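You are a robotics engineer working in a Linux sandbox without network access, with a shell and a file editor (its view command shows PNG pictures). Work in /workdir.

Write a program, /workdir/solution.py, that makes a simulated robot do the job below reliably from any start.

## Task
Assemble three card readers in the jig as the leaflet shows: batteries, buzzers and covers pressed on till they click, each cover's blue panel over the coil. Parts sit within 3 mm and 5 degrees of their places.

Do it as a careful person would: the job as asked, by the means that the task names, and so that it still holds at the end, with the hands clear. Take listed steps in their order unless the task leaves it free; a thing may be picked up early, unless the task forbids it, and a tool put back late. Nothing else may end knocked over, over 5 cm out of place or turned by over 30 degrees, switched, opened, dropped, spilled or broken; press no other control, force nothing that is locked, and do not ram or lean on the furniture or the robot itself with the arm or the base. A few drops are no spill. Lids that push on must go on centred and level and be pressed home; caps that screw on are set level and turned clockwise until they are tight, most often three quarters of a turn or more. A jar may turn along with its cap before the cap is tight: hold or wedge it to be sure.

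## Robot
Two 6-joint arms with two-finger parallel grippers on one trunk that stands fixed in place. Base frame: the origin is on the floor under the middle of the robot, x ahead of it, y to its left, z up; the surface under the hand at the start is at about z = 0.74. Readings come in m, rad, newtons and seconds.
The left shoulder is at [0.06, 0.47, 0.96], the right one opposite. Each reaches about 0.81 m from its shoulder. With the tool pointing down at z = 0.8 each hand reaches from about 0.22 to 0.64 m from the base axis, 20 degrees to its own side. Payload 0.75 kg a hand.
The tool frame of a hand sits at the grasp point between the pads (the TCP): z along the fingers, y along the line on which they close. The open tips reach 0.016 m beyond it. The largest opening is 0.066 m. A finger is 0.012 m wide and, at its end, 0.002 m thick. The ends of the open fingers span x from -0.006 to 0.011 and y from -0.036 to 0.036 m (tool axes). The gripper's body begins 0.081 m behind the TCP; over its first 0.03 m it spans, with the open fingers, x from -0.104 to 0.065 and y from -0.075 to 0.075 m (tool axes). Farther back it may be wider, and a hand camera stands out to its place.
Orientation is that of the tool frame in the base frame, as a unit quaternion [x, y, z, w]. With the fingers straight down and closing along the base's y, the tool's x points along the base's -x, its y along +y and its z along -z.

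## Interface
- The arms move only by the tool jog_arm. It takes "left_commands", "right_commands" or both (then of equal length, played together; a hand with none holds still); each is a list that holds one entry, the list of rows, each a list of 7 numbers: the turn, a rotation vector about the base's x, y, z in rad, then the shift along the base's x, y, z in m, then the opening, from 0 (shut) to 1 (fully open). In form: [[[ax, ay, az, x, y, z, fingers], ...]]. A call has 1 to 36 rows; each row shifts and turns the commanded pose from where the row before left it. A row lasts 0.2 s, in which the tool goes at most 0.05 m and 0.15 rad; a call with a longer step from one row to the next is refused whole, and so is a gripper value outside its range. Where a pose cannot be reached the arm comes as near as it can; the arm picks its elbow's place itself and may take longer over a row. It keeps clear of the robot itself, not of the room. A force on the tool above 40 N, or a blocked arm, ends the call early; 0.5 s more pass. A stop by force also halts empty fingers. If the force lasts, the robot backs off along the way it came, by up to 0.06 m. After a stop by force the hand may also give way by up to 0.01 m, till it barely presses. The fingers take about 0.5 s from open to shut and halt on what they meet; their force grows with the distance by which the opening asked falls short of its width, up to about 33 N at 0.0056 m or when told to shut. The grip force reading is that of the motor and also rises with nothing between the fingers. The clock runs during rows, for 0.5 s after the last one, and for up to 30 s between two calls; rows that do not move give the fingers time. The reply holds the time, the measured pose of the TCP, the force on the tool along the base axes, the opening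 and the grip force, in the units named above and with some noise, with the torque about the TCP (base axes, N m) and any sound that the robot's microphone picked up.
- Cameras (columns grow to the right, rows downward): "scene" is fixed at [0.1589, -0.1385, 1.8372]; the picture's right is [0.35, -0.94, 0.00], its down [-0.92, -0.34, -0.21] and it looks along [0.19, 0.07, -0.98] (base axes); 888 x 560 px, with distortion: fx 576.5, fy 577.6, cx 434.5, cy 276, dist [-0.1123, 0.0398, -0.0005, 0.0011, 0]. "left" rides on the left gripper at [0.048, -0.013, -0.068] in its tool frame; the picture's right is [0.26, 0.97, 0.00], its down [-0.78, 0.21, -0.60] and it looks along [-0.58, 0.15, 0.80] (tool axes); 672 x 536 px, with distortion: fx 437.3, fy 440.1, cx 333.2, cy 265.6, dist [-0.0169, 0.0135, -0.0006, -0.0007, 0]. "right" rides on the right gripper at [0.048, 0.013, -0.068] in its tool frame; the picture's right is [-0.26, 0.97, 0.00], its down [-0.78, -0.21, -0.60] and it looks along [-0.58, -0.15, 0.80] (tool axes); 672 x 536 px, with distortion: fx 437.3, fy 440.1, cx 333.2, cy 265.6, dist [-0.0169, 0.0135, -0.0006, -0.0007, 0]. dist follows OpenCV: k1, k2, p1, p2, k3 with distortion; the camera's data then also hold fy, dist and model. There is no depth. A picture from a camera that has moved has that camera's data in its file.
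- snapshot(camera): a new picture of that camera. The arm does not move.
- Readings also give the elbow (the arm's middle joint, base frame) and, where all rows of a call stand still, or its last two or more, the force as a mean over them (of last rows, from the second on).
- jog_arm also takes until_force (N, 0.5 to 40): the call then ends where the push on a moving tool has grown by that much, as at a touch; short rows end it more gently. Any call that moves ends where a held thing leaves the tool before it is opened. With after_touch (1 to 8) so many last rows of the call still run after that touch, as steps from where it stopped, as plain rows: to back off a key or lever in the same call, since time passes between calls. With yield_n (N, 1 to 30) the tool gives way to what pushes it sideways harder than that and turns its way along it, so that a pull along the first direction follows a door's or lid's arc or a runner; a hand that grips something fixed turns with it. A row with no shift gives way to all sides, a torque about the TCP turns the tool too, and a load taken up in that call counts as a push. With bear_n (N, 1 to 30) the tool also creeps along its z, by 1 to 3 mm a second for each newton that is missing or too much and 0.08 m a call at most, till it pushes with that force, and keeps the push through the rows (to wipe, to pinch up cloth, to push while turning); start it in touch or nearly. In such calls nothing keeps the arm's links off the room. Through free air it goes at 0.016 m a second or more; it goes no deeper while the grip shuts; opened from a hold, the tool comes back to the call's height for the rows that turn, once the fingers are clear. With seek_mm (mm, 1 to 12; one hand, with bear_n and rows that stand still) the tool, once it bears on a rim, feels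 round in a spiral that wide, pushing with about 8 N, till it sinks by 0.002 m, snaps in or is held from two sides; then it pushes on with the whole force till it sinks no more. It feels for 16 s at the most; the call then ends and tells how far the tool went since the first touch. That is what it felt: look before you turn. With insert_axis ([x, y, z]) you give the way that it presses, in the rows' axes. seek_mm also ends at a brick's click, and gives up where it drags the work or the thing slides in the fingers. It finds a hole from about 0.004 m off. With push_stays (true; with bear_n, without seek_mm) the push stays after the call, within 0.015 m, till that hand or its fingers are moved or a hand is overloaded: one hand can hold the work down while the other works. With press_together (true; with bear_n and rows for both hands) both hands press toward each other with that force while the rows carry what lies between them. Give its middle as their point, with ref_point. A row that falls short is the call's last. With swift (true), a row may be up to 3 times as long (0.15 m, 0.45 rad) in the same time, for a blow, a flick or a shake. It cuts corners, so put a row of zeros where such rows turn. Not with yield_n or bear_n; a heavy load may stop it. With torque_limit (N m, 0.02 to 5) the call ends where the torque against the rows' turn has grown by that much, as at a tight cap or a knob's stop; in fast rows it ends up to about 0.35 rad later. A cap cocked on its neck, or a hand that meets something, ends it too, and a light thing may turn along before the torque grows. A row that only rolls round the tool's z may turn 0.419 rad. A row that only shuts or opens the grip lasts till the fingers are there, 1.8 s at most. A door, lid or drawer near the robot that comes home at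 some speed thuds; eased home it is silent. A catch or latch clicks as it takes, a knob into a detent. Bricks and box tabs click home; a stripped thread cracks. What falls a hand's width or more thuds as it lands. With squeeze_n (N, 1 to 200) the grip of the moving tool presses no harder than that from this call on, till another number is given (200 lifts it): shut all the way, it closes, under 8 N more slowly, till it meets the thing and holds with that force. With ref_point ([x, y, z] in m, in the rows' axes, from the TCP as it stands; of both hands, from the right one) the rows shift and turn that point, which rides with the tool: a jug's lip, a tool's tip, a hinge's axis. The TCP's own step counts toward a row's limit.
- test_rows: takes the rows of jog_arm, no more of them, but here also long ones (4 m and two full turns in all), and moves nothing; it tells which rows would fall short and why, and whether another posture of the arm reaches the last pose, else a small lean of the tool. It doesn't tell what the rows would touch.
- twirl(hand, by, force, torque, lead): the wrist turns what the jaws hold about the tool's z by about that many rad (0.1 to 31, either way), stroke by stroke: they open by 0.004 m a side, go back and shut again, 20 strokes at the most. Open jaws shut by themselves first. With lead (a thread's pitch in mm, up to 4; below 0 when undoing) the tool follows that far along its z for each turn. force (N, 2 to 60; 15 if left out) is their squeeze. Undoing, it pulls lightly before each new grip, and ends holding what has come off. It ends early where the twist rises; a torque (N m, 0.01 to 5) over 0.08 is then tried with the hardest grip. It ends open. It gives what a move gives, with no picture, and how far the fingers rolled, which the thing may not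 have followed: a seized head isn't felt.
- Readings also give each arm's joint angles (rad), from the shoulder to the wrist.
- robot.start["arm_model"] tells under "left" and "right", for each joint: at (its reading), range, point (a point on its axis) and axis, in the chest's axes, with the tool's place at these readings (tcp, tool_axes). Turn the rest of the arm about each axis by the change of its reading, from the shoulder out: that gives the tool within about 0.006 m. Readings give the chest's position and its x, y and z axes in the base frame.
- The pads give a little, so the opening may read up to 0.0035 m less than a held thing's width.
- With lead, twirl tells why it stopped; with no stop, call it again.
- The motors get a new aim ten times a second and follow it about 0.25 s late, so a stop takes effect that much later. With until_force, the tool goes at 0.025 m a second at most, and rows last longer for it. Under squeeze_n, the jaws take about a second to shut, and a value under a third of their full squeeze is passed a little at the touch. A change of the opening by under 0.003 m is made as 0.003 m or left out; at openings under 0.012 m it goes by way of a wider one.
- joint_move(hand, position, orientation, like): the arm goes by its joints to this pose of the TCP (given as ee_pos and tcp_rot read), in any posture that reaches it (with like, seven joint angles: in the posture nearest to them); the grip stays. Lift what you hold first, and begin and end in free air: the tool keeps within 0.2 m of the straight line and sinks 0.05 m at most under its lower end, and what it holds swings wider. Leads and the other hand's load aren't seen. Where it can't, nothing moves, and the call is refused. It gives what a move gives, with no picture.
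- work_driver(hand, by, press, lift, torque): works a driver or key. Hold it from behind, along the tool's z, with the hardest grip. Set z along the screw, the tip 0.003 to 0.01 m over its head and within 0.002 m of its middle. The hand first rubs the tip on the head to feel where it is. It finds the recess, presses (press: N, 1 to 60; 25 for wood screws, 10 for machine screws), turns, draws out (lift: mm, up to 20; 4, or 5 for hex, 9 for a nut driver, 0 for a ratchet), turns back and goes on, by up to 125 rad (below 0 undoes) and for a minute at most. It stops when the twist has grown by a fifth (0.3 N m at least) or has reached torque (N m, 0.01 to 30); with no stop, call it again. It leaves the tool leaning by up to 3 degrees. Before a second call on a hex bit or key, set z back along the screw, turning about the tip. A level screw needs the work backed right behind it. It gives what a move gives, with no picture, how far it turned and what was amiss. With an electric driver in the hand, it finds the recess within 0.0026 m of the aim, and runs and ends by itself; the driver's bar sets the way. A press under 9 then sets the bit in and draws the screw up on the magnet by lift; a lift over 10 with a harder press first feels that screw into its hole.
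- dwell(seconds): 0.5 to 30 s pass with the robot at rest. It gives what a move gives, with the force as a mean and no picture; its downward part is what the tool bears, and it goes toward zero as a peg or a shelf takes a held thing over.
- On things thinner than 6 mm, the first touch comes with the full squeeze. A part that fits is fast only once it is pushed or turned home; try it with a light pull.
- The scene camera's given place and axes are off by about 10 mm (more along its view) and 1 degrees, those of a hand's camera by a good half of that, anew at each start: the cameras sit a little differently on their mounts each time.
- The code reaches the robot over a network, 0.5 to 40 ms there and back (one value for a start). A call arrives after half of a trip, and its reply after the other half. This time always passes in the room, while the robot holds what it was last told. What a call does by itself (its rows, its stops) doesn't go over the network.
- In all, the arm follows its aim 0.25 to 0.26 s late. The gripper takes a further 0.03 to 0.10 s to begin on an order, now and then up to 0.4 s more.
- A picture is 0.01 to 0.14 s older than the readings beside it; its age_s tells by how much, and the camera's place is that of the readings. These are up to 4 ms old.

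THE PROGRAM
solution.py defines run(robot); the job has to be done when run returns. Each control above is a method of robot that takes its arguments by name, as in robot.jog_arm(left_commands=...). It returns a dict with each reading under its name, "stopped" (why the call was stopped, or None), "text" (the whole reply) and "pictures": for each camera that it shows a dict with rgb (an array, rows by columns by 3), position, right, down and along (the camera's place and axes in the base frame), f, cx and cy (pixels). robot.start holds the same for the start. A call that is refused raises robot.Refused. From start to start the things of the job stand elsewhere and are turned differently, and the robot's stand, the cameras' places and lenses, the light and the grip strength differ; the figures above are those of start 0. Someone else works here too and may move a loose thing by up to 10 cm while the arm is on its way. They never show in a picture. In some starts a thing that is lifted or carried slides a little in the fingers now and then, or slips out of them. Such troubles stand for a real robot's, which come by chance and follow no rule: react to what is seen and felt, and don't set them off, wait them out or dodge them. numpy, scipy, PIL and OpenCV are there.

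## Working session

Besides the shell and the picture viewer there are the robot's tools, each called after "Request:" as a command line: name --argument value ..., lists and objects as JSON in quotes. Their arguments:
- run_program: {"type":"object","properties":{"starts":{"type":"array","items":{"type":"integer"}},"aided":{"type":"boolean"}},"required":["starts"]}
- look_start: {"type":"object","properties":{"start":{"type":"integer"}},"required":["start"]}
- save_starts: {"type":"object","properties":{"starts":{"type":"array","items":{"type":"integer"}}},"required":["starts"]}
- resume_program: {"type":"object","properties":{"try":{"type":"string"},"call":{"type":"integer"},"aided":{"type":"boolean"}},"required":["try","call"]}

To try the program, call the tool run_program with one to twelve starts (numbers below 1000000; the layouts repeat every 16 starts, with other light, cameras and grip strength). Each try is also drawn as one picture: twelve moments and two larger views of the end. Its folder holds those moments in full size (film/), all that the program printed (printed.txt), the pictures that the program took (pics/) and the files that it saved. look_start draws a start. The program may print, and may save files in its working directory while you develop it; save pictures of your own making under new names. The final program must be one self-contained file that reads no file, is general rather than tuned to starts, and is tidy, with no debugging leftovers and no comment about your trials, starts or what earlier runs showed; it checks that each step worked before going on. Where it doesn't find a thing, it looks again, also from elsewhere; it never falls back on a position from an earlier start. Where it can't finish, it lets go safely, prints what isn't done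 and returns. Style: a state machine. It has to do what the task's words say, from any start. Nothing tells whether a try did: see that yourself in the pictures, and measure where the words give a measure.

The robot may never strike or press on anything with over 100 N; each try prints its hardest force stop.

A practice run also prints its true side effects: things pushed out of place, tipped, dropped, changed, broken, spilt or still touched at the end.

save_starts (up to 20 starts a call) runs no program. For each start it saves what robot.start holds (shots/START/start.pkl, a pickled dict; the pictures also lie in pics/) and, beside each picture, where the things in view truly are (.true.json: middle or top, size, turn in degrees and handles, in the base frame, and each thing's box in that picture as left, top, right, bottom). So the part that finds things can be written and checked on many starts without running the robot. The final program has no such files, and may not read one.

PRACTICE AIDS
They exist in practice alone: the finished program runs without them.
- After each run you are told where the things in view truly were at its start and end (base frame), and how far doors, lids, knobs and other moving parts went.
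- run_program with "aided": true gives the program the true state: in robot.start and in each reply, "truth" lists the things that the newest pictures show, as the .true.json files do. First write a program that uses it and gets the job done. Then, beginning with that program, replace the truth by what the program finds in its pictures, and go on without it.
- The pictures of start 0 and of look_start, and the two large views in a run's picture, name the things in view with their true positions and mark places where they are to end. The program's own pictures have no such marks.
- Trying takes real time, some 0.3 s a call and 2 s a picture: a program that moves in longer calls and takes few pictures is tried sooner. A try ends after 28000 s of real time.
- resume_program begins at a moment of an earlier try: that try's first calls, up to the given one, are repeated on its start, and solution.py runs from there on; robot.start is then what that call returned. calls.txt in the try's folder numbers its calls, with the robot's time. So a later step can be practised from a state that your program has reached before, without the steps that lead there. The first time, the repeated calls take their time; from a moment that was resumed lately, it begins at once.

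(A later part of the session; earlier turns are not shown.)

```bash
cd /workdir && cat src/j_plan.py; cat dev/rec.py dev/rp.py
```

```text
# ---------------------------------------------------------------- planning

HOVER = 35 * MM
TIP = np.array([3.5, 0, 16]) * MM
STAGING_COST = 6.0

# Where a part is gripped, in mm: (yaw of the hand, width) pairs, places along it, lowest tip, rolls in degrees.
GRIPS = {
    'chassis': (((90, 54), (270, 54)), (0, -20, 20), 2.0, (0, -5, 5)),
    'board': (((90, 42), (270, 42)), (-3, -7, 2), -1.2, (0,)),
    'battery': (((90, 18), (0, 32)), (0,), 6.5, (0, -10, 10)),
    'buzzer': (((0, 16),), (0,), 6.5, (0,)),
    'cover': (((90, 54), (270, 54)), (0, -20, 20), 6.0, (0, -6, 6, -12, 12)),
}


def rim_points(outline, z, spacing):
    """Points round a polygon at a height, all in mm, as metres."""
    runs = [np.linspace(a, b, int(norm(b - a) / spacing) + 2)[:-1] for a, b in zip(outline, np.roll(outline, -1, 0))]
    points = np.vstack(runs)
    return np.c_[points, np.full(len(points), z)] * MM


def finger_points(opening):
    half = np.vstack([rim_points(finger_section(opening / MM, back), 16 - back, 3 + back / 4)
                      for back in (0, 2, 4, 7, 10, 14, 19, 25, 32, 40, 50, 62)])
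    return np.vstack([half, half * [1, -1, 1]])


BODY_POINTS = np.vstack([rim_points(rect(-30, 65, -75, 75), -81, 10), rim_points(rect(-102, -30, -25, 25), -95, 10),
                         rim_points(rect(-111, 65, -25, 25), -117, 12), rim_points(rect(-45, 65, -75, 75), -125, 15),
                         rim_points(circle(0, 0, 55, 12), -200, 40)])


def hull_points(shape):
    outline = rect(shape.low[0], shape.high[0], shape.low[1], shape.high[1]) / MM
    return np.vstack([rim_points(outline, z / MM, 8) for z in (shape.low[2], shape.high[2])])


def view_cost(tools):
    """Leaning hands and grazing views are both worse."""
    lean = np.arccos(np.clip(-tools[..., 2, 2], -1, 1))
    slant = np.arccos(np.clip(0.47 * tools[..., 2, 0] - 0.88 * tools[..., 2, 2], -1, 1))
    return (lean / (35 * DEG)) ** 2 + (np.maximum(slant - 45 * DEG, 0) / (18 * DEG)) ** 2


class Grasp:
    """The tool's pose in a part's frame as the fingers close, and once the part has settled between them."""

    def __init__(self, yaw, pitch, roll, width, along, lowest):
        def placed(rotation):
            pose = frame(rotation=rotation)
            tips = carry(pose, finger_points(width))[:, 2].min()
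            return frame(np.r_[[0, along] - carry(pose, TIP - 2 * MM * UP)[:2], lowest - tips], rotation)

        self.pose, self.held, self.width = placed(hand_down(yaw, pitch, roll)), placed(hand_down(yaw, pitch)), width
        self.cost = view_cost(self.held) + (roll / (5 * DEG)) ** 2 + (along / 0.016) ** 2 + 0.3 * (width < 0.02)


def grasps_of(kind):
    sides, places, lowest, rolls = GRIPS[kind]
    return [Grasp(yaw * DEG, pitch * DEG, roll * DEG, width * MM, along * MM, lowest * MM)
            for yaw, width in sides for pitch in range(-40, 51, 5) for roll in rolls for along in places]


class Move:
    """One pick and place: to a seat or, with none, to a spot on the bench."""

    def __init__(self, cost, arm, part, grasp, turn, seat=None, spot=None):
        self.cost, self.arm, self.part, self.grasp, self.turn = cost, arm, part, grasp, turn
        self.seat, self.spot = seat, spot

    @property
    def tool(self):
        return self.part.pose @ self.turn @ self.grasp.pose


class Planner:
    def __init__(self, world):
        self.world = world
        self.grasps = {kind: grasps_of(kind) for kind in GRIPS}
        self.turns = {kind: np.array([frame(rotation=rot_z(2 * np.pi * k / count)) for k in range(count)])
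                      for kind, count in SYMMETRY.items()}
        self.fingers = {}

    def gap(self, points, skip=()):
        """The least distance of some points from the known things, up to 2 cm."""
        gap, low, high = 0.02, points.min(0), points.max(0)
        for thing in self.world.things:
            if thing not in skip and not isinstance(thing.parent, Arm):
                pose = thing.pose
                middle = carry(pose, thing.shape.middle)
                margin = 0.006 + min(thing.doubt, 0.03) if thing.kind == 'leaflet' else 0
                if norm(middle - np.clip(middle, low, high)) < thing.shape.radius + 0.02 + margin:
                    gap = min(gap, thing.shape.distance(carry(inv(pose), points), 0.02 + margin) - margin)
        return gap

    def finger_gap(self, tool, opening, skip=()):
        key = round(opening / MM)
        if key not in self.fingers:
            self.fingers[key] = finger_points(key * MM)
        return self.gap(carry(tool, self.fingers[key]), skip)

    def body_gap(self, tool, skip=()):
        points = carry(tool, BODY_POINTS)
        return min(self.gap(points, skip), points[:, 2].min() - TABLE_Z)

    def opening(self, tool, width, skip):
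        """The widest useful opening at which the hand fits round a part on the bench, or None."""
        if self.body_gap(tool, skip) > 6 * MM:
            for spare in (12, 8, 5):
                opening = min(width + spare * MM, WIDEST)
                if self.finger_gap(tool, opening, skip) > 1.5 * MM:
                    return opening
        return None

    def fits_seat(self, tool, width, margin=0.4 * MM):
        return self.body_gap(tool) > 10 * margin and all(
            self.finger_gap(tool, width + spare) > margin for spare in (0, 4 * MM))

    @staticmethod
    def strain(arm, tools):
        """How near the arm is to its limits at these poses; infinite where it cannot work."""
        joints, above = arm.solve(tools), tools.copy()
        above[..., 2, 3] += HOVER
        excess = [0.9 - joints[..., 2], np.abs(joints[..., 5]) - 2.6, 0.6 - joints[..., 4], joints[..., 4] - 1.9]
        return np.where(arm.reaches(tools) & arm.reaches(above), ((np.maximum(excess, 0) / 0.25) ** 2).sum(0), np.inf)

    def options(self, arm, kind, pose, held, fits):
        """For each grasp the cost and the best of the part's like turns, with the part at this pose."""
        grasps, turns = self.grasps[kind], self.turns[kind]
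        tools = pose @ turns[:, None] @ np.array([grasp.held if held else grasp.pose for grasp in grasps])
        strains = self.strain(arm, tools)
        costs, best = np.full(len(grasps), np.inf), np.zeros(len(grasps), int)
        for g in np.flatnonzero(np.isfinite(strains).any(0)):
            for t in np.argsort(strains[:, g]):
                if np.isfinite(strains[t, g]) and fits(tools[t, g], grasps[g].width):
                    costs[g], best[g] = strains[t, g], t
                    break
        return costs, best

    def spots(self, part):
        """Poses for a part on the bench as [place, yaw], how cramped each is, and where each small part is in the way."""
        world = self.world
        free = world.bare.astype(np.uint8)
        movable = [thing for thing in world.things if thing.loose and thing.kind in ('battery', 'buzzer')] + [part]
        for thing in sorted(world.things, key=lambda thing: thing not in movable):
            covered = fill_shape(np.zeros_like(free), thing.shape, thing.pose,
                                 lambda points: (points[:, :2] - AREA_LOW) / MAP_CELL)
            if thing not in movable:
                free[covered > 0] = 0
            elif thing.pose[2, 3] < TABLE_Z + 2 * MM:
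                free[cv2.dilate(covered, np.ones((5, 5), np.uint8)) > 0] = 1
        room = cv2.distanceTransform(np.pad(free, 1), cv2.DIST_L2, 5)[1:-1, 1:-1] * MAP_CELL
        half = part.shape.high[:2]
        places = world.cells[::2, ::2][room[::2, ::2] > half[0] + 0.01]
        poses = np.array([frame([0, 0, TABLE_Z], rot_z(yaw)) for yaw in np.arange(24) * 15 * DEG])
        poses = np.repeat(poses[None], len(places), 0)
        poses[..., :2, 3] = places[:, None]
        outline = rim_points(rect(*np.outer(half / MM, [-1, 1]).ravel()), 0, 12)
        points = poses[..., None, :2, 3] + outline[:, :2] @ poses[..., :2, :2].swapaxes(-1, -2)
        cells = np.clip(np.round((points - AREA_LOW) / MAP_CELL).astype(int), 0, np.array(room.shape[::-1]) - 1)
        room, blocked = room[cells[..., 1], cells[..., 0]].min(-1), {}
        for thing in movable:
            if thing is not part:
                local = ((thing.middle[:2] - poses[..., :2, 3])[..., None, :] @ poses[..., :2, :2])[..., 0, :]
                gap = norm(np.maximum(np.abs(local) - half, 0)) - norm(thing.shape.high[:2])
                blocked[thing] = gap < 0.008
                room = np.where(blocked[thing], room, np.minimum(room, gap + 0.006))
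        return poses, np.where(room > 0.011, (np.maximum(0.028 - room, 0) / 0.012) ** 2, np.inf), blocked

    def via_spots(self, kind, poses, usable, ends):
        """The cheapest grasp between each spot and one end of a journey: its cost, arm and number."""
        grasps, count = self.grasps[kind], SYMMETRY[kind]
        best = np.full(usable.shape + (3,), np.inf)
        for a, (arm, costs) in enumerate(zip(self.world.arms, ends)):
            near = usable & (norm(poses[..., :3, 3] - arm.kinematics.shoulder) < 0.8)
            leans = {}
            for g in np.argsort(costs)[:np.isfinite(costs).sum()]:
                leans.setdefault(tuple(np.round(grasps[g].held[:3, :3].ravel(), 3)), g)
            for g in leans.values():
                cost = np.full(usable.shape, np.inf)
                cost[near] = costs[g] + self.strain(arm, poses[near] @ grasps[g].held)
                cost = np.tile(cost.reshape(len(cost), count, -1).min(1), count)
                better = cost < best[..., 0]
                best[better] = np.c_[cost[better], np.tile([a, g], (better.sum(), 1))]
        return best

    def picks(self, part):
        return [self.options(arm, part.kind, part.pose, False, lambda tool, width: self.opening(tool, width, [part]))
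                for arm in self.world.arms]

    def next_move(self, parts, seats):
        """The cheapest way to bring one of these parts to one of these seats, or nearer to it."""
        kind, arms = parts[0].kind, self.world.arms
        grasps, turns = self.grasps[kind], self.turns[kind]
        own = np.array([grasp.cost for grasp in grasps])
        picks = {part: self.picks(part) for part in parts}
        drops = {seat: [self.options(arm, kind, seat.pose, True, self.fits_seat)[0] + own + seat.failures
                        for arm in arms] for seat in seats}
        moves = []
        for part in parts:
            for seat in seats:
                for arm, (costs, best), drop in zip(arms, picks[part], drops[seat]):
                    g = np.argmin(costs + drop)
                    moves.append(Move(costs[g] + drop[g] + 2 * part.failures, arm, part, grasps[g], turns[best[g]], seat))
        if min(move.cost for move in moves) > STAGING_COST:
            for part in parts:
                moves += self.to_bench(part, picks[part], np.min(list(drops.values()), 0))
        if min(move.cost for move in moves) == np.inf:
            for part in parts:
                moves += self.to_bench(part, picks[part], liking=self.liking_for_the_middle)
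        move = min(moves, key=lambda move: move.cost)
        return move if np.isfinite(move.cost) else None

    def liking_for_the_middle(self, part, places):
        distances = norm(places - [0.33, 0])
        return np.where(distances < norm(part.middle[:2] - [0.33, 0]) - 0.05, 10 * distances, np.inf)

    def to_bench(self, part, picks, drops=None, liking=None):
        """A move to a spot from which one of `drops` follows, or to one that is liked; a list of one move or none.

        If a small part lies on the best spot, the move is the one that puts that part aside."""
        kind, arms, grasps = part.kind, self.world.arms, self.grasps[part.kind]
        poses, total, blocked = self.spots(part)
        total += sum(blocked.values()) * (1e3 if liking else STAGING_COST) + STAGING_COST + 2 * part.failures
        if liking:
            total += liking(part, poses[..., :2, 3])
        if not (total < 1e3).any():
            return []
        own = np.array([grasp.cost for grasp in grasps])
        legs = [self.via_spots(kind, poses, total < 1e3, [costs + 0.6 * own for costs, _ in picks])]
        if drops is not None:
            legs.append(self.via_spots(kind, poses, np.isfinite(legs[0][..., 0]), drops))
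        total += sum(leg[..., 0] for leg in legs)
        for index in zip(*np.unravel_index(np.argsort(total, axis=None)[:600], total.shape)):
            if total[index] > 1e3:
                break
            spot, blockers = poses[index], [thing for thing, mask in blocked.items() if mask[index]]
            hands = [leg[index][1:].astype(int) for leg in legs]
            if any(self.best_tool(arms[a], kind, spot, grasps[g].held,
                                  lambda tool: self.opening(tool, grasps[g].width, [part] + blockers)) is None
                   for a, g in hands):
                continue
            if not blockers:
                a, g = hands[0]
                return [Move(total[index], arms[a], part, grasps[g], self.turns[kind][picks[a][1][g]], spot=spot)]
            moves = self.to_bench(blockers[0], self.picks(blockers[0]), liking=lambda thing, places: np.where(
                norm(places - spot[:2, 3]) > 0.13, 8 * norm(places - thing.middle[:2]), np.inf))
            for move in moves:
                move.cost = total[index]
            return moves
        return []

    def best_tool(self, arm, kind, pose, hold, fits):
        """The tool's best pose, among a part's like turns, for the part at a pose with the tool at `hold` in it."""
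        tools = pose @ self.turns[kind] @ hold
        strains = self.strain(arm, tools) + 0.02 * norm(arm.solve(tools) - arm.joints)
        return next((tools[k] for k in np.argsort(strains) if np.isfinite(strains[k]) and fits(tools[k])), None)

    def route(self, arm, goal):
        """Joint angles through which an arm reaches a pose, well clear of everything."""
        load = carry(arm.held.value, hull_points(arm.held.shape)) if arm.held else np.zeros((0, 3))
        hand = np.vstack([BODY_POINTS, finger_points(max(arm.width, arm.grip * WIDEST))[::3], load])

        def clearance(joints):
            points = carry(arm.tool(joints), hand)
            return min(self.gap(points), points[:, 2].min() - TABLE_Z - 0.02)

        def drawn_in(pose, height, back):
            inward = unit(np.r_[arm.kinematics.shoulder[:2] - pose[:2, 3], 0])
            return shifted(pose, back * inward + max(height - pose[2, 3], 0) * UP)

        start, end = arm.pose, arm.solve(goal)
        needed, routes = min(0.016, clearance(arm.joints), clearance(end)) - 0.002, []
        for rise, back in ((None, 0), (0, 0), (0.025, 0), (0.05, 0.02), (0.07, 0.08), (0.1, 0.16)):
            height = min(max(start[2, 3], goal[2, 3]), 0.85) + (rise or 0)
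            vias = [] if rise is None else [drawn_in(pose, height, back) for pose in (start, goal)]
            knots = [arm.joints] + [np.clip(arm.solve(via), JOINT_LOW, JOINT_HIGH) for via in vias] + [end]
            path = np.vstack([np.linspace(a, b, int(np.abs(b - a).max() / 0.06) + 3) for a, b in zip(knots, knots[1:])])
            routes.append((min(map(clearance, path)), knots[1:]))
            if routes[-1][0] >= needed:
                break
        return max(routes, key=lambda route: route[0])[1]


# ======== dev recorder (not part of the final file)
import pickle, io, time, traceback, builtins
_G=globals()
np.set_printoptions(precision=1,suppress=True,linewidth=220,floatmode='fixed')
def mmdeg(e): return np.asarray(e)*([1e3]*3+[1/DEG]*3)
class _P(pickle.Pickler):
    def persistent_id(s,o):
        if isinstance(o,type) and _G.get(o.__name__) is o and o.__name__ not in ('Rotation',): return ('cls',o.__name__)
        if isinstance(o,Shape):
            for k,v in SHAPES.items():
                if v is o: return ('shape',k)
        if isinstance(o,Rec): return ('robot',0)
        if isinstance(o,Planner): return ('planner',0)
        if isinstance(o,np.ndarray) and o.ndim==3 and o.shape[2]==2 and o.size>20000: return ('cells',0)
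def _dump(o):
    b=io.BytesIO(); _P(b).dump(o); return b.getvalue()
class Rec:
    def __init__(s,r): s._r=r; s.start=r.start; s._log=[]; s._n=0; s._t=0; s._job=None; s._truth=None; s._state=''
    def __getattr__(s,name):
        f=getattr(s._r,name)
        if name=='Refused' or not callable(f): return f
        def call(**k):
            dump=_dump(s._job) if name=='snapshot' else None
            rep=f(**k); s._n+=1; s._t=rep.get('t',s._t); s._truth=rep.get('truth',s._truth)
            r={a:b for a,b in rep.items() if a not in('pictures','arm_model')}
            r['pictures']={c:{a:b for a,b in p.items() if a!='rgb'} for c,p in (rep.get('pictures') or {}).items()}
            s._log.append(dict(n=s._n,kind=name,args=k,reply=r,dump=dump,state=s._state))
            odd=[l for l in rep['text'].splitlines() if not l.startswith(('t:','left_','right_','chest','truth','left joints','right joints')) and name!='snapshot']
            if odd or rep.get('stopped'): print('    #%d'%s._n,rep.get('stopped'),odd)
            return rep
        return call
_R=[None]
def _wrap(cls,name,after=None,before=None):
    f=getattr(cls,name)
    def g(self,*a,**k):
        c=before(self,*a,**k) if before else None
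        r=f(self,*a,**k)
        if after: after(self,r,c,*a,**k)
        return r
    g.__name__=name; setattr(cls,name,g)
def _nm(t): return '%s(%.0f,%.0f)'%(t.kind[:4],*(t.pose[:2,3]*1e3))
def _st(name):
    def b(self):
        R=_R[0]; R._state=name; m=self.move; x=''
        if name=='approach': x='%s %s pitch %.0f -> %s cost %.1f'%(m.arm.name,_nm(m.part),np.degrees(np.arcsin(-m.grasp.held[2,0])),('nest %d'%m.seat.nest) if m.seat else 'spot %s'%(m.spot[:2,3]*1e3),m.cost)
        if name!='choose': print('[#%d %.0fs cpu%.0f] %s %s'%(R._n,R._t,time.process_time(),name.upper(),x),flush=True)
    _wrap(Job,name,before=b)
for _n in STATES_DEV:
    if hasattr(Job,_n): _st(_n)
_wrap(Arm,'settle',before=lambda s,*a,**k:_R[0]._n,after=lambda s,r,c,*a,**k:print('    settle %d'%(_R[0]._n-c),mmdeg(r)))
_wrap(Arm,'open',after=lambda s,r,c,w:print('    open %.1f -> %.1f'%(w*1e3,s.width*1e3)))
def _acc(s,r,c,t,fit):
    s.__dict__.setdefault('_notes',[]).append('%s q%.2f s%.0f'%(t.kind[:4],fit.quality,fit.surprise))
    if isinstance(t.parent,Arm): print('    held #%d q%.2f n%d s%.0f'%(_R[0]._n,fit.quality,fit.count,fit.surprise),mmdeg(six_of(inv(c)@t.value)))
_wrap(Sight,'accept',before=lambda s,t,f:t.value.copy(),after=_acc)
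_wrap(Sight,'measure',after=lambda s,r,c,t,*a,**k:None if r else print('    unseen #%d'%_R[0]._n,_nm(t)))
_wrap(Sight,'review',after=lambda s,r,c,*a,**k:print('    look #%d %s:'%(_R[0]._n,s.arm.name[0]),', '.join(s.__dict__.get('_notes',[]))))
_wrap(Sight,'examine',before=lambda s,*a:len(s.world.things),after=lambda s,r,c,*a:print('    new',_nm(s.world.things[c]),s._notes[-1]) if len(s.world.things)>c else None)
_wrap(World,'forget',before=lambda s,t:print('    forget',_nm(t)))
def run(robot):
    R=_R[0]=Rec(robot)
    try:
        R._job=Job(R); R._job.run()
    except BaseException:
        print(traceback.format_exc())
    print('END t=%.0f calls=%d cpu=%.0f'%(R._t,R._n,time.process_time()))
    pickle.dump(dict(log=R._log,start={k:v for k,v in robot.start.items()},end=_dump(R._job)),open('log.pkl','wb'))
exec(open('/workdir/dev/tools.py').read())
import io
_G=globals()
def mmdeg(e): return np.asarray(e)*([1e3]*3+[1/DEG]*3)
_CELLS=np.dstack(np.meshgrid(*(np.arange(a,b,MAP_CELL) for a,b in zip(AREA_LOW,AREA_HIGH))))
class _U(pickle.Unpickler):
    def persistent_load(s,p):
        k,v=p
        return {'cls':lambda:_G[v],'shape':lambda:SHAPES[v],'robot':lambda:None,'planner':lambda:None,'cells':lambda:_CELLS}[k]()
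class Run:
    def __init__(s,name):
        s.dir=glob.glob(f'/workdir/runs/{name}')[0]; d=pickle.load(open(s.dir+'/log.pkl','rb')); s.log=d['log']; s.start=d['start']; s.end=d['end']
        s.by={e['n']:e for e in s.log}; s.snaps=[e['n'] for e in s.log if e['kind']=='snapshot']
        s.files=sorted([f for f in glob.glob(s.dir+'/pics/*.png') if int(os.path.basename(f).split('_')[0])>0],key=lambda f:int(os.path.basename(f).split('_')[0]))[-len(s.snaps):]
    def job(s,n):
        j=_U(io.BytesIO(s.by[n]['dump'] if n else s.end)).load(); return j
    def pic(s,n):
        e=s.by[n]; h=e['args']['camera']; p=dict(e['reply']['pictures'][h]); p['rgb']=cv2.imread(s.files[s.snaps.index(n)])[:,:,::-1].copy(); return h,p
    def sight(s,n):
        j=s.job(n); h,p=s.pic(n); w=j.world; arm=w.arms[h=='right']; S=Sight(w,arm,p); S.job=j; return S
def overlay(S,things=None,f=1,poses=None,crop=None,flip=False):
    items=[]
    for k,th in enumerate(things or S.world.things):
        if S.shows(th):
            P=S.in_camera(th.pose) if poses is None else poses[k]
            o=Outline(S.view,[(th.shape,P)]+S.scene(th),0); px=S.view.pixels(carry(P,o.points))
            if len(px)==0: continue
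            fo,no,w=o.match(S.view,P,3); ok=(np.abs(((fo-px)*no).sum(1))<1.2)&(w>0.1)
            items+=[(px[ok],(0,255,0)),(px[~ok],(0,0,255))]
    return draw(S.view,items,f,crop,flip)
def truth_at(R,n):
    for k in range(n,0,-1):
        t=R.by[k]['reply'].get('truth')
        if t: return t
    return R.start.get('truth',[])
def errs(j,T):
    out=[]
    for th in j.world.things:
        tt=[t for t in T if KIND.get(t['name'])==th.kind]
        if not tt or isinstance(th.parent,Arm): continue
        d=[norm(np.array(t['centre'][:2])-th.pose[:2,3]) for t in tt]; t=tt[np.argmin(d)]
        if min(d)>0.03: continue
        sd=np.sqrt(np.diag(th.belief.doubt(th.links(frame(th.pose[:3,3])))))
        out.append('%s %+.0f,%+.0f,%+.1f (%.1f,%.1f)'%(th.kind[:4],*(th.pose[:2,3]-t['centre'][:2])*1e3,(th.pose[2,3]-t['foot_top_z'][0])*1e3,sd[0]*1e3,sd[1]*1e3))
    return out
def readq(r,h):
    K=KS[h]; joints=np.array(r[f'{h}_joint angles'])[JOINT_SLOTS]*JOINT_SIGNS[h]; told=toolpose(r,h); w=np.repeat([6.0,0.5],3)
    J=K.jacobian(joints)*w[:,None]; e=pose_error(K.tool(joints),told)*w
    return joints+np.linalg.solve(J.T@J+np.eye(6),J.T@e)
def motions(R):
    cmd={}; last={}; out=[]
    for e in R.log:
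        a=e['args']
        if e['kind']=='joint_move':
            h=a['hand']; cmd[h]=frame(a['position'],Rotation.from_quat(a['orientation']).as_matrix()); last[h]=(KS[h].solve(cmd[h]),readq(e['reply'],h))
        elif e['kind']=='jog_arm':
            h='left' if 'left_commands' in a else 'right'; rows=np.array(a[h+'_commands'][0]); path=[]
            if h not in cmd: continue
            for r in rows: cmd[h]=frame(cmd[h][:3,3]+r[3:6],spin(r[:3])@cmd[h][:3,:3]); path.append(KS[h].solve(cmd[h]))
            q=readq(e['reply'],h); out.append(dict(n=e['n'],h=h,state=e['state'],rows=len(rows),path=np.array(path),aim=path[-1],q=q,aim0=last[h][0],q0=last[h][1],t=e['reply']['t'],grip=rows[-1,6])); last[h]=(path[-1],q)
    return out
```

```bash
cd /workdir && cat dev/tools.py dev/sub.py build.py pl; cat dev/m4.py | head -60
```

```text
import sys,os,pickle,json,glob,time
for _f in sorted(glob.glob('/workdir/src/*.py')):
    exec(compile(open(_f).read(),_f,'exec'))
np.set_printoptions(precision=3,suppress=True,linewidth=200)
def loadlog(run): return pickle.load(open(glob.glob(f'/workdir/runs/{run}*/log.pkl')[0],'rb'))
def loadstart(i): return pickle.load(open(f'/workdir/shots/{i}/start.pkl','rb'))
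def toolpose(l,h): return frame(l[h+'_ee_pos'],Rotation.from_quat(l[h+'_tcp_rot']).as_matrix())
def draw(view,items,f=2,crop=None,flip=True):
    """items: list of (pixels, colour)"""
    im=cv2.resize(view.rgb[:,:,::-1],None,fx=f,fy=f,interpolation=cv2.INTER_CUBIC)
    for px,col in items:
        for p in (px+0.5)*f-0.5:
            if np.all(np.abs(p)<5000): cv2.circle(im,(int(round(p[0]*16)),int(round(p[1]*16))),14,col,-1,cv2.LINE_AA,4)
    if crop is not None:
        x0,y0,x1,y1=(np.array(crop)*f).astype(int); im=im[max(y0,0):y1,max(x0,0):x1]
    return np.ascontiguousarray(im[::-1,::-1]) if flip else im
def grid(ims,cols,out,w=None):
    if w: ims=[cv2.resize(i,(w,int(i.shape[0]*w/i.shape[1])),interpolation=cv2.INTER_AREA) for i in ims]
    H=max(i.shape[0] for i in ims); W=max(i.shape[1] for i in ims)
    ims=[np.pad(i,((0,H-i.shape[0]),(0,W-i.shape[1]),(0,0))) for i in ims]
    while len(ims)%cols: ims.append(ims[0]*0)
    cv2.imwrite('/workdir/v/'+out,np.vstack([np.hstack(ims[i:i+cols]) for i in range(0,len(ims),cols)]))
def ortho(view,pose,z,x0,x1,y0,y1,s=10,ticks=5):
    """rectified picture of plane z (mm) of the shape frame; pose = shape in camera"""
    X,Y=np.meshgrid(np.arange(x0*s,x1*s)/s,np.arange(y1*s,y0*s,-1)/s)
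    px=view.pixels(carry(pose,np.stack([X,Y,np.full_like(X,z)],-1)*MM))
    im=cv2.remap(view.rgb[:,:,::-1],px.astype(np.float32),None,cv2.INTER_CUBIC)
    for x in range(int(np.ceil(x0/ticks))*ticks,x1,ticks):
        for y in range(int(np.ceil(y0/ticks))*ticks,y1,ticks):
            cv2.circle(im,((x-x0)*s,(y1-y)*s),1,(0,0,255),-1)
        if x%(2*ticks)==0: cv2.putText(im,str(x),((x-x0)*s-8,12),0,0.45,(0,0,255))
    for y in range(int(np.ceil(y0/ticks))*ticks,y1,ticks):
        if y%(2*ticks)==0: cv2.putText(im,str(y),(0,(y1-y)*s+4),0,0.45,(0,0,255))
    return im
def bundle(build,params,free,views,poses,reaches=(8,5,3,3,2),occl=None,prior=0.3,pitch=5,verbose=True,anchor=None,air=False):
    """joint fit of shape parameters and per-view poses"""
    params=dict(params); poses=list(poses)
    for reach in reaches:
        shape=build(params); obs=[]
        for k,v in enumerate(views):
            o=Outline(v,[(shape,poses[k])]+(occl[k] if occl else []),0,pitch); f_,n_,w_=o.match(v,poses[k],reach); obs.append((o,f_,n_,w_*o.open_air if air else w_))
        for it in range(3):
            shape=build(params); alt=[build({**params,n:params[n]+0.01}) for n in free]
            n=len(free)+6*len(views); H=np.zeros((n,n)); g=np.zeros(n); ms=[]
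            for k,v in enumerate(views):
                o,found,nor,w=obs[k]
                P=shape.along(o.edge,o.fraction)[0]
                miss,J=edge_terms(v,poses[k],P,found,nor)
                Jp=np.array([((a.along(o.edge,o.fraction)[0]-P)*J[:,:3]).sum(1)/0.01 for a in alt]).reshape(len(free),len(P)).T
                w=w/(1+(miss/(0.25*reach))**2)**1.5; A=np.c_[Jp,J]; ix=np.r_[:len(free),len(free)+6*k+np.arange(6)]
                H[np.ix_(ix,ix)]+=A.T@(A*w[:,None]); g[ix]+=A.T@(w*miss); ms.append((len(miss),np.mean((np.abs(miss)<1)&(obs[k][3]>0.1))))
            H[np.diag_indices(n)]+=np.r_[np.full(len(free),1/prior**2),np.tile([1e4]*3+[300]*3,len(views))]
            if anchor is not None:
                for k in range(len(views)):
                    ix=len(free)+6*k+np.arange(6); wv=1/np.array(anchor[1])**2; H[ix,ix]+=wv; g[ix]+=wv*six_of(inv(anchor[0][k])@poses[k])
            d=-np.linalg.solve(H,g)
            for i,nm in enumerate(free): params[nm]+=d[i]
            for k in range(len(views)): poses[k]=poses[k]@step(d[len(free)+6*k:][:6])
    if verbose:
        sd=np.sqrt(np.diag(np.linalg.inv(H)))
        print(' '.join('%d:%.2f'%m for m in ms)); print(', '.join('%s=%.2f(%.2f)'%(nm,params[nm],sd[i]) for i,nm in enumerate(free)))
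    return params,poses
def pnp(v,obj,px,flipped=True):
    px=np.array(px,float)
    if flipped: px=v.size-1-px
    ok,r,t=cv2.solvePnP(np.array(obj,float)*MM,v.rays(px)[:,:2].copy(),np.eye(3),None,flags=cv2.SOLVEPNP_SQPNP)
    return frame(t[:,0],spin(r[:,0]))
def coarse(v,scene,k=0,R=70):
    """image-plane translation search"""
    sh,pose=scene[k]; o=Outline(v,scene,k,8); px,n,resp=o.responses(v,pose,int(R*1.42)); c=resp.shape[1]//2
    resp=cv2.GaussianBlur(np.minimum(resp/np.clip(0.22*norm(o.change),4,25)[:,None],1).astype(np.float32),(15,1),2.5)
    d=np.stack(np.meshgrid(np.arange(-R,R+1,2),np.arange(-R,R+1,2)),-1).reshape(-1,2)
    sc=resp[np.arange(len(px)),np.round(d@n.T).astype(int)+c].sum(1); b=d[sc.argmax()]
    a=unit(pose[:3,3]); b2=unit(v.rays([v.pixels(pose[:3,3])+b])[0]); return frame(rotation=spin(np.cross(a,b2)))@pose
def refine(v,scene,k=0,reaches=(12,8,5,3),sig=(.02,.1)):
    sh,pose=scene[k]; p0=pose; scene=list(scene)
    for reach in reaches:
        scene[k]=(sh,pose); o=Outline(v,scene,k); f,n,w=o.match(v,pose,reach)
        for it in range(4):
            m,J=edge_terms(v,pose,o.points,f,n); ww=w/(1+(m/(0.3*reach))**2)**1.5; W=1/np.repeat(sig,3)**2*10
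            pose=pose@step(-np.linalg.solve(J.T@(J*ww[:,None])+np.diag(W),J.T@(ww*m)+W*six_of(inv(p0)@pose)))
    return pose,np.mean((np.abs(m)<1)&(w>.1))
def fingers(w):
    s=Shape(); Lg=50
    for sg in (1,-1):
        def sec(d):
            o=rect(-1.53-.36*d,8.5+.2*d,w/2+.1*d,w/2+1.67+.43*d)
            return o if sg>0 else (o*[1,-1])[::-1]
        s.prism('finger',sec(Lg),16-Lg,16,sec(0)); s.prism('finger',sec(Lg+12),4-Lg,16-Lg,sec(Lg),edges=False)
    return s.done()
_FP=pickle.load(open('/workdir/dev/fing2.pkl','rb'))[1]
def toolincam(start,h): return _FP[2*start+(h=='right')]@frame([-.0035,0,0])
def logviews(run,idx,start=0):
    L=loadlog(run); V=[]
    for i in idx:
        h=L[i]['cam']; v=View(L[i]['reply']['pictures'][h]); v.hand=h; v.last=L[i]['last']
        M=frame([0.0473,-0.0128,-0.0675] if h=='left' else [0.0473,0.0127,-0.0687],(inv(toolpose(v.last,h))@v.given)[:3,:3])
        v.tool=v.given@inv(M); v.pose=v.tool@inv(toolincam(start,h)); v.fing=(fingers(v.last[h+'_gripper_width']*1e3),toolincam(start,h)); V.append(v)
    return V
MOUNT={'left':frame([0.0473,-0.0128,-0.0675],Rotation.from_matrix(np.array([[.256,.9667,0],np.cross([-.5763,.1525,.8028],[.256,.9667,0]),[-.5763,.1525,.8028]]).T).as_matrix()),
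 'right':frame([0.0473,0.0127,-0.0687],Rotation.from_matrix(np.array([[-.257,.9665,0],np.cross([-.5763,-.1535,.8027],[-.257,.9665,0]),[-.5763,-.1535,.8027]]).T).as_matrix())}
KS={h:Kinematics([0.06,y,0.96]) for h,y in (('left',.47),('right',-.47))}
def prep(pic,h,tic,w=0.066,bench=None):
    v=View(pic); v.hand=h; v.tool=v.given@inv(MOUNT[h]); v.pose=v.tool@inv(tic); v.fing=(fingers_shape(w),tic)
    m=fill_shape(np.zeros(v.rgb.shape[:2],np.uint8),v.fing[0],tic,v.pixels); v.clear=1-cv2.dilate(m,np.ones((7,7),np.uint8)).astype(np.float32)
    f=colour_features(v.rgb); v.bench=bench_colour(f,bench); v.feat=f-v.bench; v.chances=colour_chances(f,v.bench); return v
def truth(i,cam):
    return json.load(open(f'/workdir/shots/{i}/pics/000_{cam}.true.json'))['things']
KIND={'reader chassis':'chassis','reader board':'board','battery pack':'battery','buzzer':'buzzer','reader cover':'cover'}
def sub(f,a,b):
    f='/workdir/'+f; s=open(f).read(); assert a in s,(f,a); open(f,'w').write(s.replace(a,b,1))
def between(f,a,b,new):
    """replace from the start of a up to the start of b"""
    f='/workdir/'+f; s=open(f).read(); i=s.index(a); j=s.index(b,i+1) if b else len(s); open(f,'w').write(s[:i]+new+s[j:])
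import glob,sys,re
src=''.join(open(f).read() for f in sorted(glob.glob('/workdir/src/*.py')))
if 'final' not in sys.argv:
    job=src[src.index('    # States'):]
    names=[n for n in re.findall(r'    def (\w+)\(self\):',job)]
    src+='\nSTATES_DEV=%r\n'%names+open('/workdir/dev/rec.py').read()
    for a in sys.argv[1:]: src+='\n'+open(a).read()
open('/workdir/solution.py','w').write(src)
compile(src,'s','exec'); print('built',len(src.splitlines()),'lines')
#!/bin/bash
# pl RUN : printed log without noise
sed -E 's/"(left|right) joints allow[^"]*",? ?//' /workdir/runs/$1*/printed.txt | grep -v -E '^    #[0-9]+ None \[\]'
exec(open('/workdir/dev/rp.py').read())
from scipy.optimize import least_squares
from scipy.linalg import sqrtm
np.set_printoptions(precision=1,floatmode='fixed')
def grav(q):
    """rough gravity torques on the joints"""
    K=KS['left']; tool,pts,ax=K.links(q); t=np.zeros(6)
    for m,p,upto in ((0.8,(pts[1]+pts[2])/2,2),(0.7,(pts[2]+pts[3])/2,3),(0.9,pts[3]+0.09*tool[:3,2]-0.01*tool[:3,0],6)):
        for i in range(upto): t[i]+=np.cross(p-pts[i],[0,0,-9.81*m])@ax[i]
    return t
def fitrun(nm,extras,kinds=('jig','cover','chassis','battery','buzzer'),verbose=False):
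    M,mounts=pickle.load(open(f'/workdir/dev/meas_{nm}.pkl','rb')); M=[m for m in M if m['key'][0] in kinds]
    keys=sorted({m['key'] for m in M},key=str); base={}; sd={}
    for k in keys:
        W=[m['W'] for m in M if m['key']==k][-1]
        if k[0]=='jig': base[k]=levelled(W); sd[k]=spread_of((30,30,2),(.05,.05,3))
        else:
            yaw=k[4]*DEG if k[0]!='buzzer' else yaw_of(W)
            if k[0]=='battery': yaw=yaw_of(W)+wrap(yaw-yaw_of(W),np.pi)
            base[k]=frame([k[1],k[2],k[5]],rot_z(yaw)); sd[k]=spread_of((.35,.35,.15 if k[5]==.74 else 1),(.05,.05,.3) if k[5]==.74 else (.5,.5,.4))
    for m in M:
        I=m['info']; fl=SHAPE_ERROR; I=np.linalg.solve(np.eye(6)+I*fl**2,I); w,V=np.linalg.eigh((I+I.T)/2); m['S']=(V*np.sqrt(np.maximum(w,0))).T; m['g']=grav(m['joints'])
    names={'off':np.array([25,10,12,60,25,25])*1e-3,'mount':spread_of(.3,.3)}
    E={'grav':np.array([0,5,8,40,40,40])*1e-3,'base':spread_of(4,.5),'gear':np.full(6,.01),'lash':np.full(6,0.004),'link':np.full(6,.003),'mountfree':spread_of(3,.5)}
    for e in extras: names[e]=E[e]
    idx={}; n=0
    for h in ('left','right'):
        for e in names: idx[h,e]=slice(n,n+6); n+=6
    for k in keys: idx[k]=slice(n,n+6); n+=6
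    def cam(x,m):
        h=m['arm']; P=lambda e: x[idx[h,e]]*names[e] if e in names else np.zeros(6)
        q=m['joints']+P('off')+P('grav')*m['g']+P('gear')*(m['joints']-[0,.6,1,0,1.4,0])+P('lash')*np.clip((m['aim']-m['joints']+np.array([0,19,4,0,2,0])*1e-3)/np.array([2.5,14,7,3,3,3])/1e-3,-1,1)
        T,pts,ax=KS[h].links(q); L=P('link'); T=shifted(T,L[0]*unit(pts[2]-pts[1])+L[1]*unit(pts[3]-pts[2])+T[:3,:3]@L[3:]+L[2]*ax[1])
        B=frame(KS[h].shoulder); T=B@step(P('base'))@inv(B)@T
        return T@mounts[h]@step(P('mount')+P('mountfree'))
    def one(x,m): return six_of(inv(m['pose'])@inv(cam(x,m))@base[m['key']]@step(x[idx[m['key']]]*sd[m['key']]))
    x=np.zeros(n)
    for it in range(4):
        H=np.eye(n); g=x.copy(); chi=[]
        for m in M:
            ix=np.r_[np.concatenate([np.arange(n)[idx[m['arm'],e]] for e in names]),np.arange(n)[idx[m['key']]]]
            r=m['S']@one(x,m)
            if it<2 or 'J' not in m:
                J=[]
                for i in ix: y=x.copy(); y[i]+=1e-3; J.append((m['S']@one(y,m)-r)/1e-3)
                m['J']=np.array(J).T
            w=1/(1+r@r/20) if it else 1; H[np.ix_(ix,ix)]+=w*m['J'].T@m['J']; g[ix]+=w*m['J'].T@r; chi.append(r@r)
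        x-=np.linalg.solve(H,g)
    chi=np.array(chi); print(nm,extras,'n',len(M),'chi median %.1f mean %.1f robust %.0f prior %.0f'%(np.median(chi),chi.mean(),(20*np.log(1+chi/20)).sum(),x@x),'jig',(base[('jig',)]@step(x[idx[('jig',)]]*sd[('jig',)]))[:3,3]*1e3)
    for h in ('left','right'): print('    ',h[0],' '.join('%s %s'%(e,x[idx[h,e]]*names[e]*1e3) for e in names))
    if verbose:
        for m,c in zip(M,chi):
            if c>verbose: print(m['n'],m['arm'][0],m['key'][:3],'%.0f'%c,mmdeg(one(x,m)),'d%.0f'%(norm(m['pose'][:3,3])*1e3),m['joints'])
if __name__=='__main__':
    for ex in ([],['grav'],['base'],['gear'],['lash'],['link'],['mountfree']): fitrun(sys.argv[1],ex)
```

```bash
cd /workdir && ./pl 007_start1 | head -230
```

```text
[#0 0s cpu3] SURVEY 
    look #0 l: 
    new jig(504,59) leaf q1.00 s1
    new chas(516,266) chas q0.72 s0
    new chas(483,366) chas q0.79 s1
    new boar(362,377) boar q0.83 s1
    new boar(362,299) boar q0.77 s1
    new boar(364,223) boar q0.87 s1
    new batt(372,120) batt q0.78 s0
    look #0 r: leaf q0.94 s1, jig q0.86 s1, batt q0.87 s0
    new cove(509,-174) cove q0.99 s1
    new cove(328,-106) cove q0.97 s0
    new batt(586,-263) batt q1.00 s1
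    look #5 r: jig q0.86 s0, cove q0.86 s0
    new buzz(318,46) buzz q0.90 s0
    look #7 r: cove q1.00 s0, cove q0.94 s0
    look #9 r: 
    new cove(388,-390) cove q0.98 s2
    new buzz(580,-343) buzz q0.96 s0
    look #11 r: buzz q0.97 s1
    look #13 r: cove q0.82 s1, cove q1.00 s1
    new buzz(428,-293) buzz q0.89 s0
    look #15 r: jig q0.84 s0, buzz q0.97 s0
    look #18 l: boar q0.74 s0, boar q0.70 s1, boar q0.86 s0, buzz q0.93 s0
    new batt(266,81) batt q0.93 s1
    unseen #20 chas(479,370)
    look #20 l: boar q0.75 s4
    look #22 l: boar q0.74 s0
    look #24 l: chas q0.79 s3
    look #26 l: jig q0.85 s3, chas q0.74 s1, chas q0.81 s0, boar q0.85 s5
    new chas(553,551) chas q0.77 s0
[#26 51s cpu23] APPROACH left chas(514,271) pitch 0 -> nest 0 cost 0.0
    look #28 l: chas q0.80 s1
    open 66.0 -> 65.8
[#28 56s cpu24] GRIP 
    settle 0 [ 0.8 -0.4  1.5  0.1 -0.2 -0.1]
    settle 1 [ 0.3 -0.2  0.6 -0.0 -0.2 -0.2]
    settle 2 [-0.7  0.5  0.4  0.2  0.1 -0.2]
    open 0.0 -> 52.7
    held #39 q0.73 n2200 s0 [ 0.1  0.5  0.5  0.1  0.1 -0.1]
[#39 67s cpu26] ALIGN 
    held #41 q0.72 n2191 s0 [ 0.0 -0.0  0.0 -0.0 -0.0 -0.0]
    look #41 l: chas q0.72 s0
    settle 5 [ 0.6 -0.7  1.2 -0.1 -0.3  0.2]
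    held #49 q0.71 n2198 s0 [ 0.0  0.0 -0.0  0.0 -0.0  0.0]
    look #49 l: chas q0.71 s0
    settle 1 [-0.4  0.1 -0.7  0.1  0.0  0.2]
[#50 78s cpu28] INSERT 
  lowered [ 0.9  0.6  1.0  0.3 -0.0  0.3]
  pressed 4 [ 0.9  0.6  0.9  0.3 -0.0  0.3] 0
[#53 82s cpu28] RELEASE 
    open 58.0 -> 57.8
    look #56 l: jig q0.66 s1, jig q0.67 s0, chas q0.75 s2
  seated (True, True, True) [ 0.2  0.9  0.6  0.1 -0.2  0.1]
[#56 84s cpu30] APPROACH left chas(554,550) pitch -10 -> nest 1 cost 0.1
    look #58 l: chas q0.74 s1
    open 66.0 -> 65.8
[#58 92s cpu30] GRIP 
    settle 1 [-0.9  0.2 -1.7  0.1  0.3  0.1]
    settle 3 [-0.1 -0.0  0.3 -0.0 -0.1  0.1]
    settle 3 [ 0.6  1.1  0.8  0.2 -0.3  0.3]
    open 0.0 -> 52.7
    held #73 q0.64 n1956 s1 [-0.1  0.4  1.4 -0.1  0.0  0.2]
[#73 105s cpu32] ALIGN 
    held #75 q0.61 n1882 s2 [ 0.1 -0.3 -4.2 -1.9 -0.3 -0.1]
    look #75 l: chas q0.61 s2
    settle 5 [-1.7 -0.1 -0.8  0.1  0.5 -0.2]
    held #83 q0.62 n1892 s0 [-0.0  0.0  0.0  0.0 -0.0  0.0]
    look #83 l: chas q0.62 s0
    settle 5 [-1.2  0.8 -0.1  0.2  0.3  0.2]
[#88 125s cpu35] INSERT 
  lowered [ 0.7  0.6  0.9  0.1 -0.2 -0.1]
  pressed 4 [ 0.9  0.6  0.8  0.1 -0.3 -0.0] 0
[#91 130s cpu35] RELEASE 
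    open 58.0 -> 57.8
    look #94 l: jig q0.88 s2, jig q0.88 s0, chas q0.70 s0
  seated (True, True, True) [ 0.5  0.1  0.2 -0.3  0.1 -0.1]
[#94 133s cpu36] APPROACH left chas(479,371) pitch -40 -> nest 2 cost 3.5
    look #96 l: chas q0.63 s0
    open 66.0 -> 65.8
[#96 140s cpu37] GRIP 
    settle 5 [ 0.0  0.7  0.1 -0.0  0.0  0.2]
    settle 0 [ 0.3  0.4  0.1 -0.0  0.0  0.0]
    settle 0 [-0.5  0.6 -0.1 -0.3  0.1  0.2]
    open 0.0 -> 52.7
    held #109 q0.52 n1778 s0 [ 0.1  0.0  0.1 -0.4 -0.5  0.3]
[#109 152s cpu38] ALIGN 
    held #111 q0.62 n1777 s0 [-0.0  0.1  0.1  0.1 -0.0  0.1]
    look #111 l: chas q0.62 s0
    settle 4 [ 0.2 -0.2 -0.7  0.1 -0.1 -0.2]
    held #118 q0.61 n1775 s0 [-0.0  0.1  0.0  0.1  0.1  0.0]
    look #118 l: chas q0.61 s0
    settle 1 [-0.1 -0.5 -0.9 -0.1  0.2  0.0]
[#119 166s cpu39] INSERT 
  lowered [ 0.1  0.5  0.8  0.2 -0.1  0.1]
  pressed 4 [ 0.3  0.2  0.0 -0.6 -0.4  0.3] 0
[#122 170s cpu39] RELEASE 
    open 58.0 -> 57.8
    look #125 l: jig q0.68 s3, jig q0.68 s1, chas q0.56 s1
  seated (True, True, True) [ 0.3 -0.3 -0.1 -0.5 -0.4 -0.2]
[#125 172s cpu41] APPROACH left boar(363,227) pitch 0 -> nest 0 cost 0.0
    look #127 l: boar q0.80 s6, batt q0.94 s2
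    open 54.0 -> 53.7
[#127 177s cpu41] GRIP 
    settle 0 [-1.2  0.1 -1.1 -0.2  0.4  0.2]
    settle 2 [-0.3  0.1 -0.3 -0.1  0.0 -0.1]
    settle 0 [-0.2  0.2 -0.4 -0.0 -0.0 -0.2]
    open 0.0 -> 41.0
    held #137 q0.56 n630 s0 [-0.0  0.5  0.1  0.1 -0.9  0.0]
[#137 186s cpu42] ALIGN 
    held #139 q0.61 n620 s1 [-0.0 -0.1 -0.1 -0.5  0.3  0.0]
    look #139 l: boar q0.61 s1, chas q0.76 s1
    settle 5 [-2.6  2.4 -4.5  0.4  0.5  0.4]
    held #147 q0.66 n619 s0 [-0.0 -0.1 -0.0 -0.2  0.2  0.0]
    look #147 l: boar q0.66 s0, chas q0.58 s2, chas q0.79 s1
    settle 4 [-0.3 -0.0  0.4  0.0  0.1  0.0]
[#151 200s cpu43] INSERT 
  lowered [ 0.3 -0.2  1.9  0.1 -0.3 -0.1]
  pressed 4 [ 0.5 -0.2  1.8  0.1 -0.3 -0.1] 0
[#154 205s cpu43] RELEASE 
    open 46.0 -> 46.0
    look #157 l: jig q0.80 s1, chas q0.59 s2, boar q0.84 s2, chas q0.70 s2
  seated (True, True, True) [ 0.2 -0.0  2.7 -0.4 -0.5 -0.1]
[#157 207s cpu44] APPROACH left boar(359,381) pitch -40 -> nest 1 cost 1.3
    look #159 l: boar q0.91 s2, boar q0.83 s6
    open 54.0 -> 54.0
[#159 214s cpu44] GRIP 
    settle 1 [-1.0  0.5 -0.9 -0.0  0.3 -0.3]
    settle 0 [-0.9  0.3 -0.8 -0.3  0.3 -0.3]
    settle 3 [-0.1 -1.6  0.8 -0.4 -0.1 -0.2]
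    open 0.0 -> 41.0
    held #171 q0.70 n490 s1 [-0.1 -0.5  0.9 -0.2  2.2 -0.1]
[#171 224s cpu44] ALIGN 
no best tool
    held #173 q0.81 n495 s0 [-0.0  0.1 -0.0  0.2  0.2  0.0]
    look #173 l: boar q0.81 s0, chas q0.60 s0, chas q0.75 s2
    settle 5 [ 1.5 -1.1  1.7 -0.2 -0.2 -0.1]
    held #181 q0.80 n494 s0 [ 0.0  0.0  0.0 -0.1 -0.0  0.0]
    look #181 l: boar q0.80 s0, chas q0.54 s1
    settle 3 [-0.0  0.1  0.2  0.1  0.0 -0.1]
[#184 238s cpu46] INSERT 
  lowered [ 0.9  1.7  2.7  0.1 -0.2  0.0]
  pressed 4 [ 0.6  1.3  2.2 -0.5 -0.7  0.5] 0
[#187 242s cpu46] RELEASE 
    open 46.0 -> 46.0
    look #190 l: jig q0.66 s0, chas q0.60 s2, boar q0.91 s3, chas q0.75 s1
  seated (True, True, True) [ 0.3  0.8  2.7 -0.1 -1.0  0.4]
[#190 244s cpu47] APPROACH left boar(359,304) pitch 0 -> spot [370.0   0.0] cost 6.8
    look #192 l: boar q0.87 s2
    open 54.0 -> 54.0
[#192 252s cpu47] GRIP 
    settle 3 [0.1 0.2 0.7 0.1 0.1 0.1]
    settle 0 [0.1 0.1 0.7 0.0 0.2 0.1]
    settle 1 [-0.6  0.3 -0.3  0.3  0.3  0.1]
    open 0.0 -> 41.0
    held #204 q0.65 n590 s0 [-0.1  0.0  0.3 -0.4  1.1  0.2]
[#204 262s cpu47] SET_DOWN 
    held #206 q0.74 n582 s1 [ 0.0  0.2 -0.1  0.1 -0.3 -0.1]
    unseen #206 buzz(317,47)
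    look #206 l: boar q0.74 s1, jig q0.64 s1, chas q0.59 s0, chas q0.72 s1
    settle 4 [ 0.8  1.2 -0.6  0.1 -0.1  0.0]
    open 50.0 -> 50.0
    unseen #216 buzz(316,47)
    look #216 l: jig q0.68 s0, chas q0.56 s0, chas q0.73 s0, boar q0.86 s20
[#216 276s cpu49] APPROACH right boar(370,-1) pitch -25 -> nest 2 cost 0.7
    look #219 r: boar q0.93 s1, buzz q1.00 s0
    open 54.0 -> 53.7
[#219 287s cpu49] GRIP 
    settle 0 [ 0.9  0.1  1.5  0.2 -0.4 -0.2]
    settle 0 [ 0.8  0.2  1.6  0.1 -0.5 -0.2]
    settle 3 [ 0.7  1.0  1.2  0.3 -0.2  0.1]
    open 0.0 -> 40.8
    held #230 q0.64 n387 s0 [-0.1 -0.5  0.0 -0.1  0.3  0.1]
[#230 296s cpu50] ALIGN 
    held #232 q0.83 n385 s0 [ 0.0  0.0 -0.2  0.2 -0.3 -0.0]
    look #232 r: boar q0.83 s0, chas q0.68 s0, boar q0.87 s2
    settle 5 [ 0.1  1.3  2.0  0.1  0.0 -0.1]
    held #240 q0.78 n384 s0 [ 0.0 -0.0  0.0 -0.0  0.0  0.0]
    look #240 r: boar q0.78 s0, chas q0.54 s3, boar q0.77 s0
    settle 5 [ 0.7 -0.7  1.2 -0.2  0.1  0.0]
[#245 310s cpu51] INSERT 
  lowered [-1.9  1.0  2.6  0.1  0.3  0.2]
  pressed 4 [-1.6  1.0  2.3 -0.4  0.6  0.3] 0
[#248 313s cpu51] RELEASE 
    open 46.0 -> 45.7
    look #251 r: jig q0.70 s2, chas q0.59 s5, boar q0.93 s3, boar q0.92 s1
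  seated (True, True, True) [-0.6  0.7  2.7 -0.1 -0.3  0.1]
[#251 316s cpu52] APPROACH left batt(373,123) pitch 0 -> nest 0 cost 0.0
    look #254 l: chas q0.67 s1, batt q0.86 s1
    open 44.0 -> 44.0
[#254 327s cpu53] GRIP 
    settle 2 [-0.4  1.1 -1.1  0.5  0.1 -0.1]
    settle 0 [-0.2  0.8 -0.8  0.3  0.2 -0.2]
    settle 3 [-0.7  0.0  0.0  0.0  0.1  0.1]
    open 0.0 -> 31.0
    held #267 q0.79 n389 s1 [-0.5 -0.4  0.4 -1.5  0.8 -0.5]
[#267 339s cpu53] ALIGN 
    held #269 q0.55 n389 s0 [ 0.0 -0.0 -0.1 -0.1  0.1 -0.0]
    look #269 l: batt q0.55 s0, boar q0.79 s1
    settle 5 [-0.1 -0.6 -0.4 -0.1 -0.0  0.2]
    held #277 q0.74 n390 s0 [-0.0 -0.0 -0.0 -0.1  0.0  0.0]
    look #277 l: batt q0.74 s0, boar q0.66 s1
    settle 3 [-0.4 -0.0  0.1  0.1  0.2  0.0]
[#280 351s cpu54] INSERT 
  lowered [ 0.1 -0.9  1.3  0.1 -0.3 -0.0]
  pressed 4 [-0.1 -1.0  0.9  0.2 -0.3 -0.0] 0
  pressed 8 [-0.3 -1.0  0.7  0.4 -0.3 -0.4] 0
    #284 None ['heard: snap']
  pressed 13 [-0.5 -0.6 -0.4  0.6 -0.4 -0.5] 0
  pressed 19 [-0.9 -0.7 -0.4  0.6 -0.2 -0.6] 0
  pressed 26 [-1.2 -0.7 -0.7  0.8  0.0 -0.6] 0
[#287 360s cpu54] RELEASE 
    open 36.0 -> 36.0
    look #290 l: jig q0.63 s3, chas q0.71 s8, batt q0.70 s1, boar q0.78 s10
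  seated (True, True, True) [-0.3 -0.1  0.6  1.0  0.1 -0.1]
[#290 363s cpu55] APPROACH left batt(266,81) pitch 0 -> nest 1 cost 0.0
    look #293 l: batt q0.94 s5
    open 44.0 -> 44.0
[#293 374s cpu56] GRIP 
    settle 1 [ 0.9 -0.6 -0.1 -0.4 -0.2  0.1]
    settle 0 [ 0.7 -0.5 -0.0 -0.4 -0.2  0.1]
    settle 3 [-0.5  0.2  0.2  0.1  0.0 -0.4]
    open 0.0 -> 31.0
    held #305 q0.66 n380 s0 [ 0.1 -0.1 -0.3  0.2  0.3 -0.4]
[#305 385s cpu56] ALIGN 
    unseen #308 batt(476,76)
    look #308 l: chas q0.73 s3, chas q0.60 s4, boar q0.74 s0, batt q0.96 s1
    settle 4 [-0.4 -0.1  0.2 -0.0  0.1  0.1]
    held #315 q0.63 n379 s0 [ 0.2 -0.2 -0.8 -2.8  0.5 -0.8]
    look #315 l: batt q0.63 s0, chas q0.63 s2, boar q0.63 s1, batt q0.96 s0
```

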